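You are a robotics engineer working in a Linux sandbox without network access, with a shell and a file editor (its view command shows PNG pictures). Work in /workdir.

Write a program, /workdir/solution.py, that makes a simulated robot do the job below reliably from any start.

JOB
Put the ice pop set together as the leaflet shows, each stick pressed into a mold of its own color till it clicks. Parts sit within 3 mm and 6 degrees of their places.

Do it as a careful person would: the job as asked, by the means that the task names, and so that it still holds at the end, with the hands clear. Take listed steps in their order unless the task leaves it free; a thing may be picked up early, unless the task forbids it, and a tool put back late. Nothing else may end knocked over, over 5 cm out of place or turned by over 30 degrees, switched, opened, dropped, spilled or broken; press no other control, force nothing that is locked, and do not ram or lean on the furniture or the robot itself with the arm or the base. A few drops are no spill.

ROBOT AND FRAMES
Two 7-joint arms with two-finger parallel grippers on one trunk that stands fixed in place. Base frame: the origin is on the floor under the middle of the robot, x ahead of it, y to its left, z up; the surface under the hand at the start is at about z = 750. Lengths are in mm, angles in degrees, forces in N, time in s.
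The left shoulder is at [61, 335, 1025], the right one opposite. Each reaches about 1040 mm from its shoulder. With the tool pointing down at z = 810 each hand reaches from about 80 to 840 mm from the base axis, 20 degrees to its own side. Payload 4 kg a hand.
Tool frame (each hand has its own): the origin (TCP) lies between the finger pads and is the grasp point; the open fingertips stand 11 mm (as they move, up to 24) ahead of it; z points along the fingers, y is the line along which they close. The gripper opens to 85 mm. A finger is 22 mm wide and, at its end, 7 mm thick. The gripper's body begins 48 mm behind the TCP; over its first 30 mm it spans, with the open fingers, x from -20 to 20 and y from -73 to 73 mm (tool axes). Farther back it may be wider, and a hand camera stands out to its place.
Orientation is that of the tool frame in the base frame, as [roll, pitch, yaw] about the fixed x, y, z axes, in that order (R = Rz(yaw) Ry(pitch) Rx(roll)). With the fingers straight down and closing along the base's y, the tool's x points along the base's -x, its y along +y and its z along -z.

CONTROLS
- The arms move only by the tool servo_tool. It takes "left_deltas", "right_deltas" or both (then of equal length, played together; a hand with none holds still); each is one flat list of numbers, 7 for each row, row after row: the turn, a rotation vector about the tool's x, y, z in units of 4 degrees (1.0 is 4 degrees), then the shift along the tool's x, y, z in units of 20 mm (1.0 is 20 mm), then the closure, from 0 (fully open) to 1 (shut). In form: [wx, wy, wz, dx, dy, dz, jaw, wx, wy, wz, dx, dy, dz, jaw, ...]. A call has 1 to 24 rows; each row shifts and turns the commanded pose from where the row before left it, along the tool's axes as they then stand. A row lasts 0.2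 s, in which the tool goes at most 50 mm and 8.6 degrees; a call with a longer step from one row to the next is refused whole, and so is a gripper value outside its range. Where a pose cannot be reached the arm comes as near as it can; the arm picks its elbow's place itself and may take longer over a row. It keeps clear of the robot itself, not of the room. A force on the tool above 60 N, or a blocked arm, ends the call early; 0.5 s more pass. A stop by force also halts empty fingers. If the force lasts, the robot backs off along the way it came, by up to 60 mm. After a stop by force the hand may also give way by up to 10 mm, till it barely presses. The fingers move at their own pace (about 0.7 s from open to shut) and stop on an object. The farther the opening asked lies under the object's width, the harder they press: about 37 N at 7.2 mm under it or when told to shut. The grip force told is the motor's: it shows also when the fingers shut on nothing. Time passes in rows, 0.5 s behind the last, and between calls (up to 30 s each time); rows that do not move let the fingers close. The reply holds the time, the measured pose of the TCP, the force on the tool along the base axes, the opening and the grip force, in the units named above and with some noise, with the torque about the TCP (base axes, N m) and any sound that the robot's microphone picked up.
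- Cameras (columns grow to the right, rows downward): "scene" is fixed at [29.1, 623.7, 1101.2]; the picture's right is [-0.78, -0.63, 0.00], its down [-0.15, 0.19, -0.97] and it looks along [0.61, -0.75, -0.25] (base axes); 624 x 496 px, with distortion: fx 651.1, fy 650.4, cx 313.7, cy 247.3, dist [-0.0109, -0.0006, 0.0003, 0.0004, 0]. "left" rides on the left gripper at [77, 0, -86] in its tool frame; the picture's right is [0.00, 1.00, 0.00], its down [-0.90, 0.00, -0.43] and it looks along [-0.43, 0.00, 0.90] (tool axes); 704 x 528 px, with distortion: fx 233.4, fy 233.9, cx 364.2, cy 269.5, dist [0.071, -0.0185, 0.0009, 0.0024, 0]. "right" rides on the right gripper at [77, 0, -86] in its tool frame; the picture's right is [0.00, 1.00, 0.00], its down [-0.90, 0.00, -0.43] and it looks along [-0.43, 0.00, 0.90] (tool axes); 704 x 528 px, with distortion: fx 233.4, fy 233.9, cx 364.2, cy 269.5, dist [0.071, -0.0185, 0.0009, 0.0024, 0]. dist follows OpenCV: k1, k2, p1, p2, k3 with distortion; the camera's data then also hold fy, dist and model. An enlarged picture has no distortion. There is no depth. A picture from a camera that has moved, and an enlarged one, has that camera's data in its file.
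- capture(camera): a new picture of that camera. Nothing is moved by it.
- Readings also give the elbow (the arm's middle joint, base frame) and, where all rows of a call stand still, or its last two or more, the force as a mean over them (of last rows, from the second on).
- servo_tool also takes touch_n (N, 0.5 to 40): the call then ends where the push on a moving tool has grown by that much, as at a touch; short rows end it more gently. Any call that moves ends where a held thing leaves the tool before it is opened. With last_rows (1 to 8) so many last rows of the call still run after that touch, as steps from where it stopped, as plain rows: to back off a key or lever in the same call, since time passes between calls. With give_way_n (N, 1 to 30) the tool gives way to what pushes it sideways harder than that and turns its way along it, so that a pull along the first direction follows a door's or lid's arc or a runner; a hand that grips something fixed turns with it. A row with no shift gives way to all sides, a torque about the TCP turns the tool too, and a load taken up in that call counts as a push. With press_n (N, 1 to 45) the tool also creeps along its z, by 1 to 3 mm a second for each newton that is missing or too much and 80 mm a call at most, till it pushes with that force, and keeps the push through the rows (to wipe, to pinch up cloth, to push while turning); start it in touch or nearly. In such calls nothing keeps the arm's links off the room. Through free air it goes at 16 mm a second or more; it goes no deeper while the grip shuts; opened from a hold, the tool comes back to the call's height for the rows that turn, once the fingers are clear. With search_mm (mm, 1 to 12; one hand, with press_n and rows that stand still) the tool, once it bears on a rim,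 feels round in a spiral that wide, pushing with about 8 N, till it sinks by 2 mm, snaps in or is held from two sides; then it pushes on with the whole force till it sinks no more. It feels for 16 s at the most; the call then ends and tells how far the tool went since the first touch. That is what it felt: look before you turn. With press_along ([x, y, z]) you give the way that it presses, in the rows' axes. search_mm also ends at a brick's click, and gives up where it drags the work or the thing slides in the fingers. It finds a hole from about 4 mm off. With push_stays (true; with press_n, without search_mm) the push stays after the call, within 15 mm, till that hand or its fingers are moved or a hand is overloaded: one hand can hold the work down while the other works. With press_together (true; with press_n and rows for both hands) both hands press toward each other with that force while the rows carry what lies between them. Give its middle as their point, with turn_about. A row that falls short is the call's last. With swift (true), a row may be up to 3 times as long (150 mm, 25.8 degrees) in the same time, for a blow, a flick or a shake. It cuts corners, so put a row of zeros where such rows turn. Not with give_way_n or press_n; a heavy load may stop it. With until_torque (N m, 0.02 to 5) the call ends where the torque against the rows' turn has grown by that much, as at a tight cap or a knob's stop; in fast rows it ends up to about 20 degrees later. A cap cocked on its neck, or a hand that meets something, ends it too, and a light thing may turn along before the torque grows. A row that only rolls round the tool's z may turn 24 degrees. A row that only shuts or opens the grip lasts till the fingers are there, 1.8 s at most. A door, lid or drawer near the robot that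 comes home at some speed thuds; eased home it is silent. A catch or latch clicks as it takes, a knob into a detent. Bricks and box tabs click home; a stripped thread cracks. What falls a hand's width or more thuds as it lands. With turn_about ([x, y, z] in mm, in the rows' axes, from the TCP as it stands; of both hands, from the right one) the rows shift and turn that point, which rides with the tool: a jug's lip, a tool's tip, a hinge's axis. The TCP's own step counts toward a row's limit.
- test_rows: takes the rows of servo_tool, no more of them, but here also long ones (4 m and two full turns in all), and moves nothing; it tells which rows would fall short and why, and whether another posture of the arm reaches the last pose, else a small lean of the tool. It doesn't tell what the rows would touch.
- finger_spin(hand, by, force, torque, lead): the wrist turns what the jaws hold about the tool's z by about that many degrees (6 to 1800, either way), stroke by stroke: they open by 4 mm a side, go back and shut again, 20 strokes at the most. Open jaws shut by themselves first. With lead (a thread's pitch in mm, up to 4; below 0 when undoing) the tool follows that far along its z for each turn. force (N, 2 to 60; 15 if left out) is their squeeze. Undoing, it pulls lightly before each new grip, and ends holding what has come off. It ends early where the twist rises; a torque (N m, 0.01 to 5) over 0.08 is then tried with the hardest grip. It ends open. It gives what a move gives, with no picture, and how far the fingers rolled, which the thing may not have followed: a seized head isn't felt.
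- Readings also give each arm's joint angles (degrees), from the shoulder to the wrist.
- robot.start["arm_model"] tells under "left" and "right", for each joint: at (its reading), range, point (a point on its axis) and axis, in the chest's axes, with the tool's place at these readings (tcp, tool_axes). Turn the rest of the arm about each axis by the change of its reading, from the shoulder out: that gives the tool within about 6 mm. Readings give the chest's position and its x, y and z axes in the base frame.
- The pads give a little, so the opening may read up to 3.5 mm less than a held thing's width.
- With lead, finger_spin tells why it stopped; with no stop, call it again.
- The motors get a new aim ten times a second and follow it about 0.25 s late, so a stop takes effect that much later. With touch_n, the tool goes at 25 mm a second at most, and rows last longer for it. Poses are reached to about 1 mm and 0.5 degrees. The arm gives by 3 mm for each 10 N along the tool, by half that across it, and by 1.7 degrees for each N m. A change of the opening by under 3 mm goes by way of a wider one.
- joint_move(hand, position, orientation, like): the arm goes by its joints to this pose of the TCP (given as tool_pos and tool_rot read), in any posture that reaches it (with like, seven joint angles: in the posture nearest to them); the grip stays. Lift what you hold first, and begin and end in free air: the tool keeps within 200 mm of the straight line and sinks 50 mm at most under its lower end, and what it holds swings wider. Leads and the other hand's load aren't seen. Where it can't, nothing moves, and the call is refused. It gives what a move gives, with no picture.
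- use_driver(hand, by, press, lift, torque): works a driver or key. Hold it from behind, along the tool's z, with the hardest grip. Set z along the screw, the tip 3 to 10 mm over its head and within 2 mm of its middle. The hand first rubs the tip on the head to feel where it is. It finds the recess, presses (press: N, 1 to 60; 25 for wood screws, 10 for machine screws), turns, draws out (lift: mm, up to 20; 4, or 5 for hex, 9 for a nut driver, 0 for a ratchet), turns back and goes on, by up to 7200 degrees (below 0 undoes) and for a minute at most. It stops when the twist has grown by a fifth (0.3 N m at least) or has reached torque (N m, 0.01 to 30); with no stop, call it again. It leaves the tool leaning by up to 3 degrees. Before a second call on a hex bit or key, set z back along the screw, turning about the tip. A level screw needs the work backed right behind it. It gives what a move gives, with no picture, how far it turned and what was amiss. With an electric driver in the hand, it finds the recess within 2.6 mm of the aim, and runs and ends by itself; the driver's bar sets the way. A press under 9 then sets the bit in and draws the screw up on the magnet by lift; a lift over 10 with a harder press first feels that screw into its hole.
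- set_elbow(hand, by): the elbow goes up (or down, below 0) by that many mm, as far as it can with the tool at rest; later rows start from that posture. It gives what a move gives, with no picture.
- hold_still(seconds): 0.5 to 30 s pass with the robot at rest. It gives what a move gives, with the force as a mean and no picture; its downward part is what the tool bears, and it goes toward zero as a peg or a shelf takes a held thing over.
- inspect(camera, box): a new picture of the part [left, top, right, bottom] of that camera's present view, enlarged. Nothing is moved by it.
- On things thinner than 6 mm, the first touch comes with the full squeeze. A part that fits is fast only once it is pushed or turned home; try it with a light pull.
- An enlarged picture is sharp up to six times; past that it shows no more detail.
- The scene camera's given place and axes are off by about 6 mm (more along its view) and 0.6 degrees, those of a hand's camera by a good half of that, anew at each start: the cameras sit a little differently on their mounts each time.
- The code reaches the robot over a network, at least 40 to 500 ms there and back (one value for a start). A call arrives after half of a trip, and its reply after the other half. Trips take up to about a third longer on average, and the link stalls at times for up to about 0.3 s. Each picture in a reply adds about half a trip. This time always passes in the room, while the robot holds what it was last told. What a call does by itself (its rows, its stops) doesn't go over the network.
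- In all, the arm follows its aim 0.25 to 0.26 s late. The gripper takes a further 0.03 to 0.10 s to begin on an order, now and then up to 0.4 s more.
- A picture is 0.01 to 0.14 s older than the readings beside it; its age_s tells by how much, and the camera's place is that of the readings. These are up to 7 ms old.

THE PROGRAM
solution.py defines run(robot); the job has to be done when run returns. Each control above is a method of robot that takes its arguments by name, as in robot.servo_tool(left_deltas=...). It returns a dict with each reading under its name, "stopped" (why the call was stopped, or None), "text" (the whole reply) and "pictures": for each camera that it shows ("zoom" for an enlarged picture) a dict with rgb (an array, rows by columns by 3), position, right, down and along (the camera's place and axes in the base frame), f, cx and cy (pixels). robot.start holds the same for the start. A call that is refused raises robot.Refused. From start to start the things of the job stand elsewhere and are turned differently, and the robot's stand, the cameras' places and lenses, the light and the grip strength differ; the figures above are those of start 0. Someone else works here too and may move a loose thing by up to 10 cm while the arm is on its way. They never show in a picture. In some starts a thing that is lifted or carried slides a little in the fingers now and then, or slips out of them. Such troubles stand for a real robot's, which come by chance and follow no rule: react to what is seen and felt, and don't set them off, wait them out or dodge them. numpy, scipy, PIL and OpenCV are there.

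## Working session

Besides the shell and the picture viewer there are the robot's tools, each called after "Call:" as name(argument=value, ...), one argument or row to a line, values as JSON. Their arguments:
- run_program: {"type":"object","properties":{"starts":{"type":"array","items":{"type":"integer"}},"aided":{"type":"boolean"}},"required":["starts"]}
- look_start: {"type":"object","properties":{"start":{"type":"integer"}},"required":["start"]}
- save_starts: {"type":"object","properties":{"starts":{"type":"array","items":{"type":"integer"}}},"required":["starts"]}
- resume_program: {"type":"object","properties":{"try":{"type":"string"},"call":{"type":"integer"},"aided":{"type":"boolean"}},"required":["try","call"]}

Start 0 reads:
time: 0.0
left_tool_pos: [433.8, 152.0, 1096.9]
left_tool_rot: [180.0, 0.0, 180.0]
left_wrist_force: [-0.1, -0.4, -0.4]
left_ft_torque: [-0.01, -0.01, 0.02]
left_gripper_width: 85.4
left_finger_force: 0.0
left_joint angles: [5.5, 15.9, -27.2, 80.2, 7.2, 85.6, 147.6]
left_elbow: [172.9, 327.4, 1429.5]
right_tool_pos: [473.7, -266.3, 1027.9]
right_tool_rot: [-180.0, 0.0, 180.0]
right_wrist_force: [-0.4, 0.8, 0.6]
right_ft_torque: [0.04, -0.03, -0.01]
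right_gripper_width: 85.2
right_finger_force: 0.0
right_joint angles: [-35.5, 32.8, -72.4, 89.2, 31.5, 81.2, 140.9]
right_elbow: [233.1, -467.2, 1379.5]
chest position: [-0.0, 0.0, 1024.7]
chest axes: [[1.0, 0.0004, 0.0], [-0.0004, 1.0, 0.0], [0.0, 0.0, 1.0]]
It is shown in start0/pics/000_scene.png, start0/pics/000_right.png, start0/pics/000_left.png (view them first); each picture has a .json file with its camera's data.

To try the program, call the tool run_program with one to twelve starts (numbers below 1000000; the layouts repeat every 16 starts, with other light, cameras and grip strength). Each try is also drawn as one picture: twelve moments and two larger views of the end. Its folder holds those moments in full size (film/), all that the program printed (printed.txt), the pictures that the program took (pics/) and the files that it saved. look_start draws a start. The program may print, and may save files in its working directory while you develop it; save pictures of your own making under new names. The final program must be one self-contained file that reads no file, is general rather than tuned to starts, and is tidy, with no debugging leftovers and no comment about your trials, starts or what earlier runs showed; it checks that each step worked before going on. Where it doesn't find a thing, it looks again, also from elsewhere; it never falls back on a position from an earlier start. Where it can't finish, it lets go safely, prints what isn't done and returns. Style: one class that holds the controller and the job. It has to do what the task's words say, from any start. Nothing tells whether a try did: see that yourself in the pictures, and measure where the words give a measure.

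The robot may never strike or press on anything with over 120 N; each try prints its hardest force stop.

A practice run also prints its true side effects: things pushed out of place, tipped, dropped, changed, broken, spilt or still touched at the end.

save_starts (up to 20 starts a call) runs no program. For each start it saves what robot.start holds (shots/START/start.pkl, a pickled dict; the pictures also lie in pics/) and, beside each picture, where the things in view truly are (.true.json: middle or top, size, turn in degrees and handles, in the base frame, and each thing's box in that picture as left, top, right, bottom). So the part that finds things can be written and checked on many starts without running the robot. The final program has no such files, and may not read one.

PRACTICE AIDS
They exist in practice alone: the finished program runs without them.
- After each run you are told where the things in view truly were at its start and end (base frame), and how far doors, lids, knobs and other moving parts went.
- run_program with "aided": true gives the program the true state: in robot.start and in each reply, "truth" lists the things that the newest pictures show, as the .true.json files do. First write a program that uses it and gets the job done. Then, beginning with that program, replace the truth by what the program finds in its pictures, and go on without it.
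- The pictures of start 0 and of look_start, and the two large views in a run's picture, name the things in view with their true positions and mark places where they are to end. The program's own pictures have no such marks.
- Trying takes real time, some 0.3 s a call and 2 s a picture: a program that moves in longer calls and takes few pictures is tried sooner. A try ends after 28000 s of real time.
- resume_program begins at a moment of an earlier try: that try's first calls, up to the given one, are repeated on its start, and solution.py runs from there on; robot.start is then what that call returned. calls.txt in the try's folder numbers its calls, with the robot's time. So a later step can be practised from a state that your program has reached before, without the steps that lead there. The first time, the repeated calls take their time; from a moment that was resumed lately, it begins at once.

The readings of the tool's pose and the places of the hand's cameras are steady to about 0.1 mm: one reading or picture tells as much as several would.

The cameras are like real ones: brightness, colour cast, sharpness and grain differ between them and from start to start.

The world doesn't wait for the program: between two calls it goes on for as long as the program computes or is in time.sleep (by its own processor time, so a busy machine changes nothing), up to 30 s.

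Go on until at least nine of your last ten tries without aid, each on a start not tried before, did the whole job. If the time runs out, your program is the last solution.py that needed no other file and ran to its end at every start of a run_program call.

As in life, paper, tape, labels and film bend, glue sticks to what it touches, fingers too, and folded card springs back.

```bash
cd /workdir; ls -laR . | head -50; cat start0/pics/*.json
```

```text
.:
total 16
drwxr-xr-x  4 agent agent 4096 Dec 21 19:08 .
drwxr-xr-x 22 root  root  4096 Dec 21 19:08 ..
drwxr-xr-x  2 agent agent 4096 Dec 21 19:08 pics
drwxr-xr-x  3 agent agent 4096 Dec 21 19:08 start0

./pics:
total 8
drwxr-xr-x 2 agent agent 4096 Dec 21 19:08 .
drwxr-xr-x 4 agent agent 4096 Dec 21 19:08 ..

./start0:
total 12
drwxr-xr-x 3 agent agent 4096 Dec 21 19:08 .
drwxr-xr-x 4 agent agent 4096 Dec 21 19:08 ..
drwxr-xr-x 2 agent agent 4096 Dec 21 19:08 pics

./start0/pics:
total 1316
drwxr-xr-x 2 agent agent   4096 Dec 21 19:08 .
drwxr-xr-x 3 agent agent   4096 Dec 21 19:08 ..
-rw-r--r-- 1 agent agent    267 Jan  1  1970 000_left.json
-rw-r--r-- 1 agent agent 463209 Jan  1  1970 000_left.png
-rw-r--r-- 1 agent agent    272 Jan  1  1970 000_right.json
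-rw-r--r-- 1 agent agent 441663 Jan  1  1970 000_right.png
-rw-r--r-- 1 agent agent    275 Jan  1  1970 000_scene.json
-rw-r--r-- 1 agent agent 415774 Jan  1  1970 000_scene.png
{"position": [356.8, 151.6, 1184.0], "right": [0.0004, 1.0, -0.001], "down": [0.9022, 0.0, 0.4312], "along": [0.4312, -0.0011, -0.9022], "f": 233.4, "cx": 364.2, "cy": 269.5, "fy": 233.9, "dist": [0.071, -0.0185, 0.0009, 0.0024, 0], "model": "radial", "age_s": 0.071}{"position": [396.9, -266.9, 1115.7], "right": [0.0008, 1.0, -0.001], "down": [0.9021, -0.0003, 0.4316], "along": [0.4316, -0.0013, -0.9021], "f": 233.4, "cx": 364.2, "cy": 269.5, "fy": 233.9, "dist": [0.071, -0.0185, 0.0009, 0.0024, 0], "model": "radial", "age_s": 0.074}{"position": [29.1, 623.7, 1101.2], "right": [-0.7781, -0.6281, 0.0], "down": [-0.1549, 0.1919, -0.9691], "along": [0.6087, -0.7541, -0.2466], "f": 651.1, "cx": 313.7, "cy": 247.3, "fy": 650.4, "dist": [-0.0109, -0.0006, 0.0003, 0.0004, 0], "model": "radial", "age_s": 0.086}
```

View /workdir/start0/pics/000_scene.png

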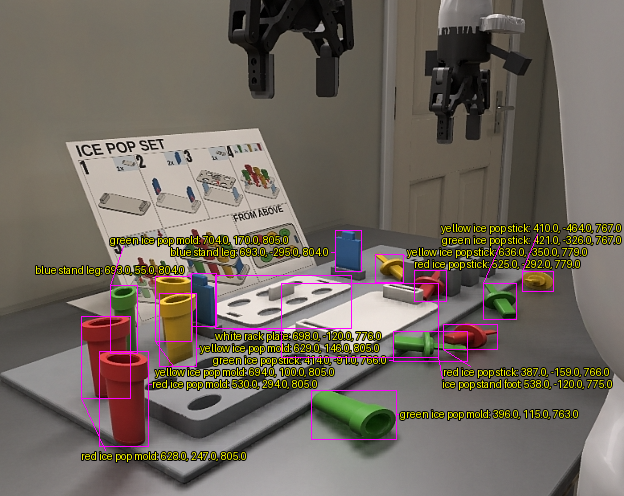

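View /workdir/start0/pics/000_right.png

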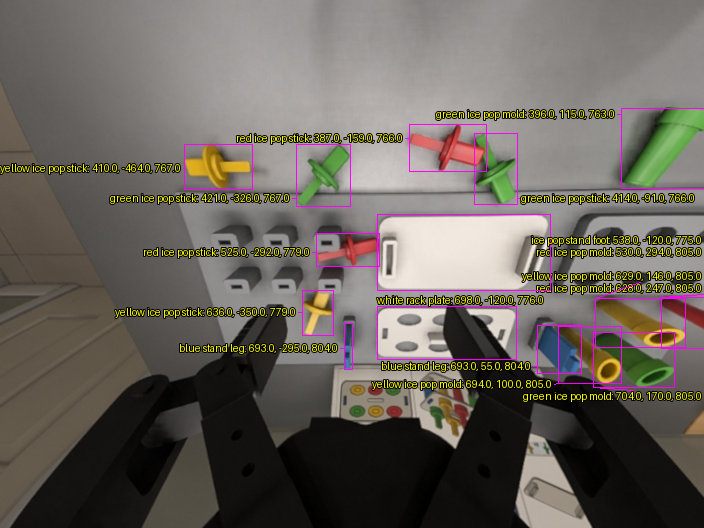

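View /workdir/start0/pics/000_left.png

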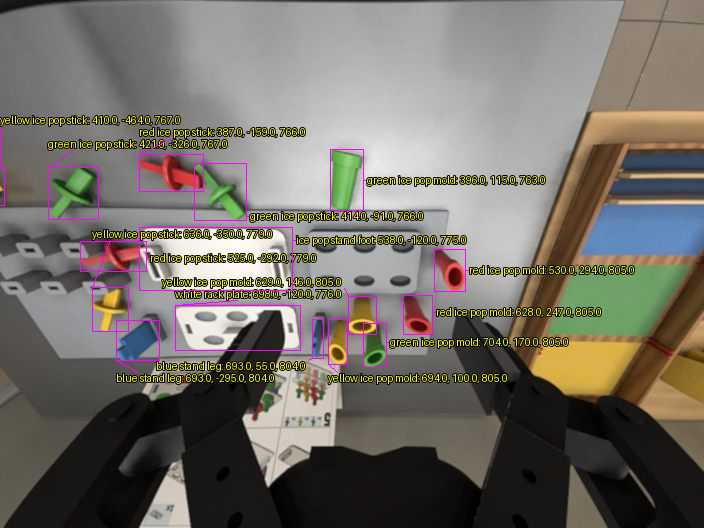

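Call:
save_starts(
  starts=[0,1,2,3,4,5,6,7,8,9,10,11,12,13,14,15],
)

```text
shots/0: start.pkl, pics/000_scene.true.json, pics/000_right.true.json, pics/000_left.true.json
shots/1: start.pkl, pics/000_scene.true.json, pics/000_right.true.json, pics/000_left.true.json
shots/2: start.pkl, pics/000_scene.true.json, pics/000_right.true.json, pics/000_left.true.json
shots/3: start.pkl, pics/000_scene.true.json, pics/000_right.true.json, pics/000_left.true.json
shots/4: start.pkl, pics/000_scene.true.json, pics/000_right.true.json, pics/000_left.true.json
shots/5: start.pkl, pics/000_scene.true.json, pics/000_right.true.json, pics/000_left.true.json
shots/6: start.pkl, pics/000_scene.true.json, pics/000_right.true.json, pics/000_left.true.json
shots/7: start.pkl, pics/000_scene.true.json, pics/000_right.true.json, pics/000_left.true.json
shots/8: start.pkl, pics/000_scene.true.json, pics/000_right.true.json, pics/000_left.true.json
shots/9: start.pkl, pics/000_scene.true.json, pics/000_right.true.json, pics/000_left.true.json
shots/10: start.pkl, pics/000_scene.true.json, pics/000_right.true.json, pics/000_left.true.json
shots/11: start.pkl, pics/000_scene.true.json, pics/000_right.true.json, pics/000_left.true.json
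shots/12: start.pkl, pics/000_scene.true.json, pics/000_right.true.json, pics/000_left.true.json
shots/13: start.pkl, pics/000_scene.true.json, pics/000_right.true.json, pics/000_left.true.json
shots/14: start.pkl, pics/000_scene.true.json, pics/000_right.true.json, pics/000_left.true.json
shots/15: start.pkl, pics/000_scene.true.json, pics/000_right.true.json, pics/000_left.true.json
```

```bash
cd /workdir; ls -R shots | head -40; nproc; free -g; python3 -V; pip list 2>/dev/null
```

```text
shots:
0
1
10
11
12
13
14
15
2
3
4
5
6
7
8
9

shots/0:
pics
start.pkl

shots/0/pics:
000_left.json
000_left.png
000_left.true.json
000_right.json
000_right.png
000_right.true.json
000_scene.json
000_scene.png
000_scene.true.json

shots/1:
pics
start.pkl

shots/1/pics:
000_left.json
000_left.png
2
               total        used        free      shared  buff/cache   available
Mem:               3           0           3           0           0           3
Swap:              0           0           0
Python 3.13.15
```

```bash
cd /workdir; cat shots/0/pics/000_left.true.json; echo; python3 -c "
import pickle,numpy as np, cv2, scipy
print(np.__version__,cv2.__version__,scipy.__version__)
s=pickle.load(open('shots/0/start.pkl','rb'))
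for k,v in s.items():
    if k=='pictures':
        for c,p in v.items(): print(c,{a:(b if a!='rgb' else b.shape) for a,b in p.items()})
    else: print(k,repr(v))
"
```

```text
{"time_s": 0.0, "things": [{"name": "blue stand leg", "centre": [693.0, 55.0, 804.0], "size": [8.0, 50.0, 84.0], "yaw": -90.0, "tilt": 0, "foot_top_z": [762.0, 846.0], "box": [312, 319, 323, 358]}, {"name": "blue stand leg", "centre": [693.0, -295.0, 804.0], "size": [8.0, 50.0, 84.0], "yaw": -90.0, "tilt": 0, "foot_top_z": [762.0, 846.0], "box": [116, 320, 159, 360]}, {"name": "white rack plate", "centre": [698.0, -120.0, 776.0], "size": [245.0, 115.0, 28.0], "yaw": -90.0, "tilt": 0, "foot_top_z": [762.0, 790.0], "box": [175, 305, 300, 350]}, {"name": "red ice pop mold", "centre": [628.0, 247.0, 805.0], "size": [51.0, 31.0, 86.0], "yaw": 63.0, "tilt": 0, "foot_top_z": [762.0, 848.0], "box": [403, 295, 432, 334]}, {"name": "yellow ice pop mold", "centre": [694.0, 100.0, 805.0], "size": [51.0, 31.0, 86.0], "yaw": -161.0, "tilt": 0, "foot_top_z": [762.0, 848.0], "box": [328, 319, 347, 364]}, {"name": "green ice pop mold", "centre": [396.0, 115.0, 763.0], "size": [51.0, 31.0, 86.0], "yaw": 78.0, "tilt": 86, "foot_top_z": [741.0, 785.0], "box": [330, 149, 363, 210]}, {"name": "green ice pop mold", "centre": [704.0, 170.0, 805.0], "size": [51.0, 31.0, 86.0], "yaw": 135.0, "tilt": 0, "foot_top_z": [762.0, 848.0], "box": [363, 323, 386, 367]}, {"name": "red ice pop mold", "centre": [530.0, 294.0, 805.0], "size": [51.0, 31.0, 86.0], "yaw": -165.0, "tilt": 0, "foot_top_z": [762.0, 848.0], "box": [434, 249, 465, 291]}, {"name": "yellow ice pop mold", "centre": [629.0, 146.0, 805.0], "size": [51.0, 31.0, 86.0], "yaw": 92.0, "tilt": 0, "foot_top_z": [762.0, 848.0], "box": [348, 296, 376, 334]}, {"name": "red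 ice pop stick", "centre": [525.0, -292.0, 779.0], "size": [54.0, 32.0, 96.0], "yaw": -171.0, "tilt": 104, "foot_top_z": [752.0, 807.0], "box": [80, 241, 146, 271]}, {"name": "yellow ice pop stick", "centre": [636.0, -350.0, 779.0], "size": [54.0, 32.0, 96.0], "yaw": -112.0, "tilt": 104, "foot_top_z": [752.0, 807.0], "box": [92, 287, 128, 331]}, {"name": "green ice pop stick", "centre": [421.0, -326.0, 767.0], "size": [54.0, 32.0, 96.0], "yaw": -134.0, "tilt": 104, "foot_top_z": [740.0, 795.0], "box": [48, 167, 98, 219]}, {"name": "green ice pop stick", "centre": [414.0, -91.0, 766.0], "size": [54.0, 32.0, 96.0], "yaw": -56.0, "tilt": 86, "foot_top_z": [743.0, 789.0], "box": [194, 163, 246, 220]}, {"name": "red ice pop stick", "centre": [387.0, -159.0, 766.0], "size": [54.0, 32.0, 96.0], "yaw": -14.0, "tilt": 83, "foot_top_z": [741.0, 790.0], "box": [139, 154, 203, 191]}, {"name": "yellow ice pop stick", "centre": [410.0, -464.0, 767.0], "size": [54.0, 32.0, 96.0], "yaw": 2.0, "tilt": 104, "foot_top_z": [740.0, 795.0], "box": [-27, 168, 4, 205]}, {"name": "ice pop stand foot", "centre": [538.0, -120.0, 775.0], "size": [250.0, 125.0, 26.0], "yaw": -90.0, "tilt": 0, "foot_top_z": [762.0, 788.0], "box": [139, 227, 292, 290]}]}
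2.3.5 4.12.0 1.16.1
stopped None
text 'time: 0.0\nleft_tool_pos: [433.8, 152.0, 1096.9]\nleft_tool_rot: [180.0, 0.0, 180.0]\nleft_wrist_force: [-0.1, -0.4, -0.4]\nleft_ft_torque: [-0.01, -0.01, 0.02]\nleft_gripper_width: 85.4\nleft_finger_force: 0.0\nleft_joint angles: [5.5, 15.9, -27.2, 80.2, 7.2, 85.6, 147.6]\nleft_elbow: [172.9, 327.4, 1429.5]\nright_tool_pos: [473.7, -266.3, 1027.9]\nright_tool_rot: [-180.0, 0.0, 180.0]\nright_wrist_force: [-0.4, 0.8, 0.6]\nright_ft_torque: [0.04, -0.03, -0.01]\nright_gripper_width: 85.2\nright_finger_force: 0.0\nright_joint angles: [-35.5, 32.8, -72.4, 89.2, 31.5, 81.2, 140.9]\nright_elbow: [233.1, -467.2, 1379.5]\nchest position: [-0.0, 0.0, 1024.7]\nchest axes: [[1.0, 0.0004, 0.0], [-0.0004, 1.0, 0.0], [0.0, 0.0, 1.0]]'
time 0.0
left_tool_pos [433.8, 152.0, 1096.9]
left_tool_rot [180.0, 0.0, 180.0]
left_wrist_force [-0.1, -0.4, -0.4]
left_ft_torque [-0.01, -0.01, 0.02]
left_gripper_width 85.4
left_finger_force 0.0
left_joint angles [5.5, 15.9, -27.2, 80.2, 7.2, 85.6, 147.6]
left_elbow [172.9, 327.4, 1429.5]
right_tool_pos [473.7, -266.3, 1027.9]
right_tool_rot [-180.0, 0.0, 180.0]
right_wrist_force [-0.4, 0.8, 0.6]
right_ft_torque [0.04, -0.03, -0.01]
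right_gripper_width 85.2
right_finger_force 0.0
right_joint angles [-35.5, 32.8, -72.4, 89.2, 31.5, 81.2, 140.9]
right_elbow [233.1, -467.2, 1379.5]
chest position [-0.0, 0.0, 1024.7]
chest axes [[1.0, 0.0004, 0.0], [-0.0004, 1.0, 0.0], [0.0, 0.0, 1.0]]
scene {'position': array([  29.1,  623.7, 1101.2]), 'right': array([-0.7781, -0.6281,  0.    ]), 'down': array([-0.1549,  0.1919, -0.9691]), 'along': array([ 0.6087, -0.7541, -0.2466]), 'f': 651.1, 'cx': 313.7, 'cy': 247.3, 'fy': 650.4, 'dist': array([-0.0109, -0.0006,  0.0003,  0.0004,  0.    ]), 'model': 'radial', 'age_s': 0.086, 'rgb': (496, 624, 3)}
right {'position': array([ 396.9, -266.9, 1115.7]), 'right': array([ 8.e-04,  1.e+00, -1.e-03]), 'down': array([ 9.021e-01, -3.000e-04,  4.316e-01]), 'along': array([ 0.4316, -0.0013, -0.9021]), 'f': 233.4, 'cx': 364.2, 'cy': 269.5, 'fy': 233.9, 'dist': array([ 0.071 , -0.0185,  0.0009,  0.0024,  0.    ]), 'model': 'radial', 'age_s': 0.074, 'rgb': (528, 704, 3)}
left {'position': array([ 356.8,  151.6, 1184. ]), 'right': array([ 4.e-04,  1.e+00, -1.e-03]), 'down': array([0.9022, 0.    , 0.4312]), 'along': array([ 0.4312, -0.0011, -0.9022]), 'f': 233.4, 'cx': 364.2, 'cy': 269.5, 'fy': 233.9, 'dist': array([ 0.071 , -0.0185,  0.0009,  0.0024,  0.    ]), 'model': 'radial', 'age_s': 0.071, 'rgb': (528, 704, 3)}
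arm_model {'left': {'at': [5.48, 15.94, -27.23, 80.23, 7.24, 85.56, 147.61], 'range': [[-175.0, 175.0], [-126.0, 126.0], [-175.0, 175.0], [2.0, 145.0], [-175.0, 175.0], [-117.0, 117.0], [-175.0, 175.0]], 'point': [[60.0, 330.0, -128.4], [60.5, 335.3, 0.0], [118.6, 336.2, 202.3], [172.8, 325.3, 405.4], [345.0, 208.7, 390.0], [434.1, 152.0, 381.8], [434.0, 151.8, 214.4]], 'axis': [[0.0, 0.0, -1.0], [0.0955, 0.9954, 0.0], [0.2733, -0.0262, 0.9616], [0.5228, 0.8431, -0.1256], [0.8421, -0.5337, -0.0775], [0.5354, 0.8446, 0.0], [-0.0001, 0.0, -1.0]], 'slides': [False, False, False, False, False, False, False], 'tcp': [434.0, 151.8, 72.3], 'tool_axes': [[-1.0, -0.0004, 0.0001], [-0.0004, 1.0, 0.0], [-0.0001, 0.0, -1.0]]}, 'right': {'at': [-35.51, 32.78, -72.37, 89.17, 31.48, 81.23, 140.91], 'range': [[-175.0, 175.0], [-126.0, 126.0], [-175.0, 175.0], [2.0, 145.0], [-175.0, 175.0], [-117.0, 117.0], [-175.0, 175.0]], 'point': [[60.0, -330.0, -128.4], [56.9, -334.4, 0.0], [145.9, -405.7, 176.9], [235.6, -467.4, 357.0], [392.4, -332.9, 328.7], [473.6, -266.8, 312.6], [473.6, -266.6, 145.2]], 'axis': [[0.0, 0.0, 1.0], [0.5809, 0.814, 0.0], [-0.4407, 0.3145, -0.8407], [-0.4763, 0.712, 0.516], [-0.7672, -0.6232, 0.1517], [-0.6305, 0.7762, -0.0002], [-0.0007, -0.0003, 1.0]], 'slides': [False, False, False, False, False, False, False], 'tcp': [473.7, -266.6, 3.1], 'tool_axes': [[-1.0, 0.0, -0.0007], [0.0, 1.0, 0.0003], [0.0007, 0.0003, -1.0]]}}
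```

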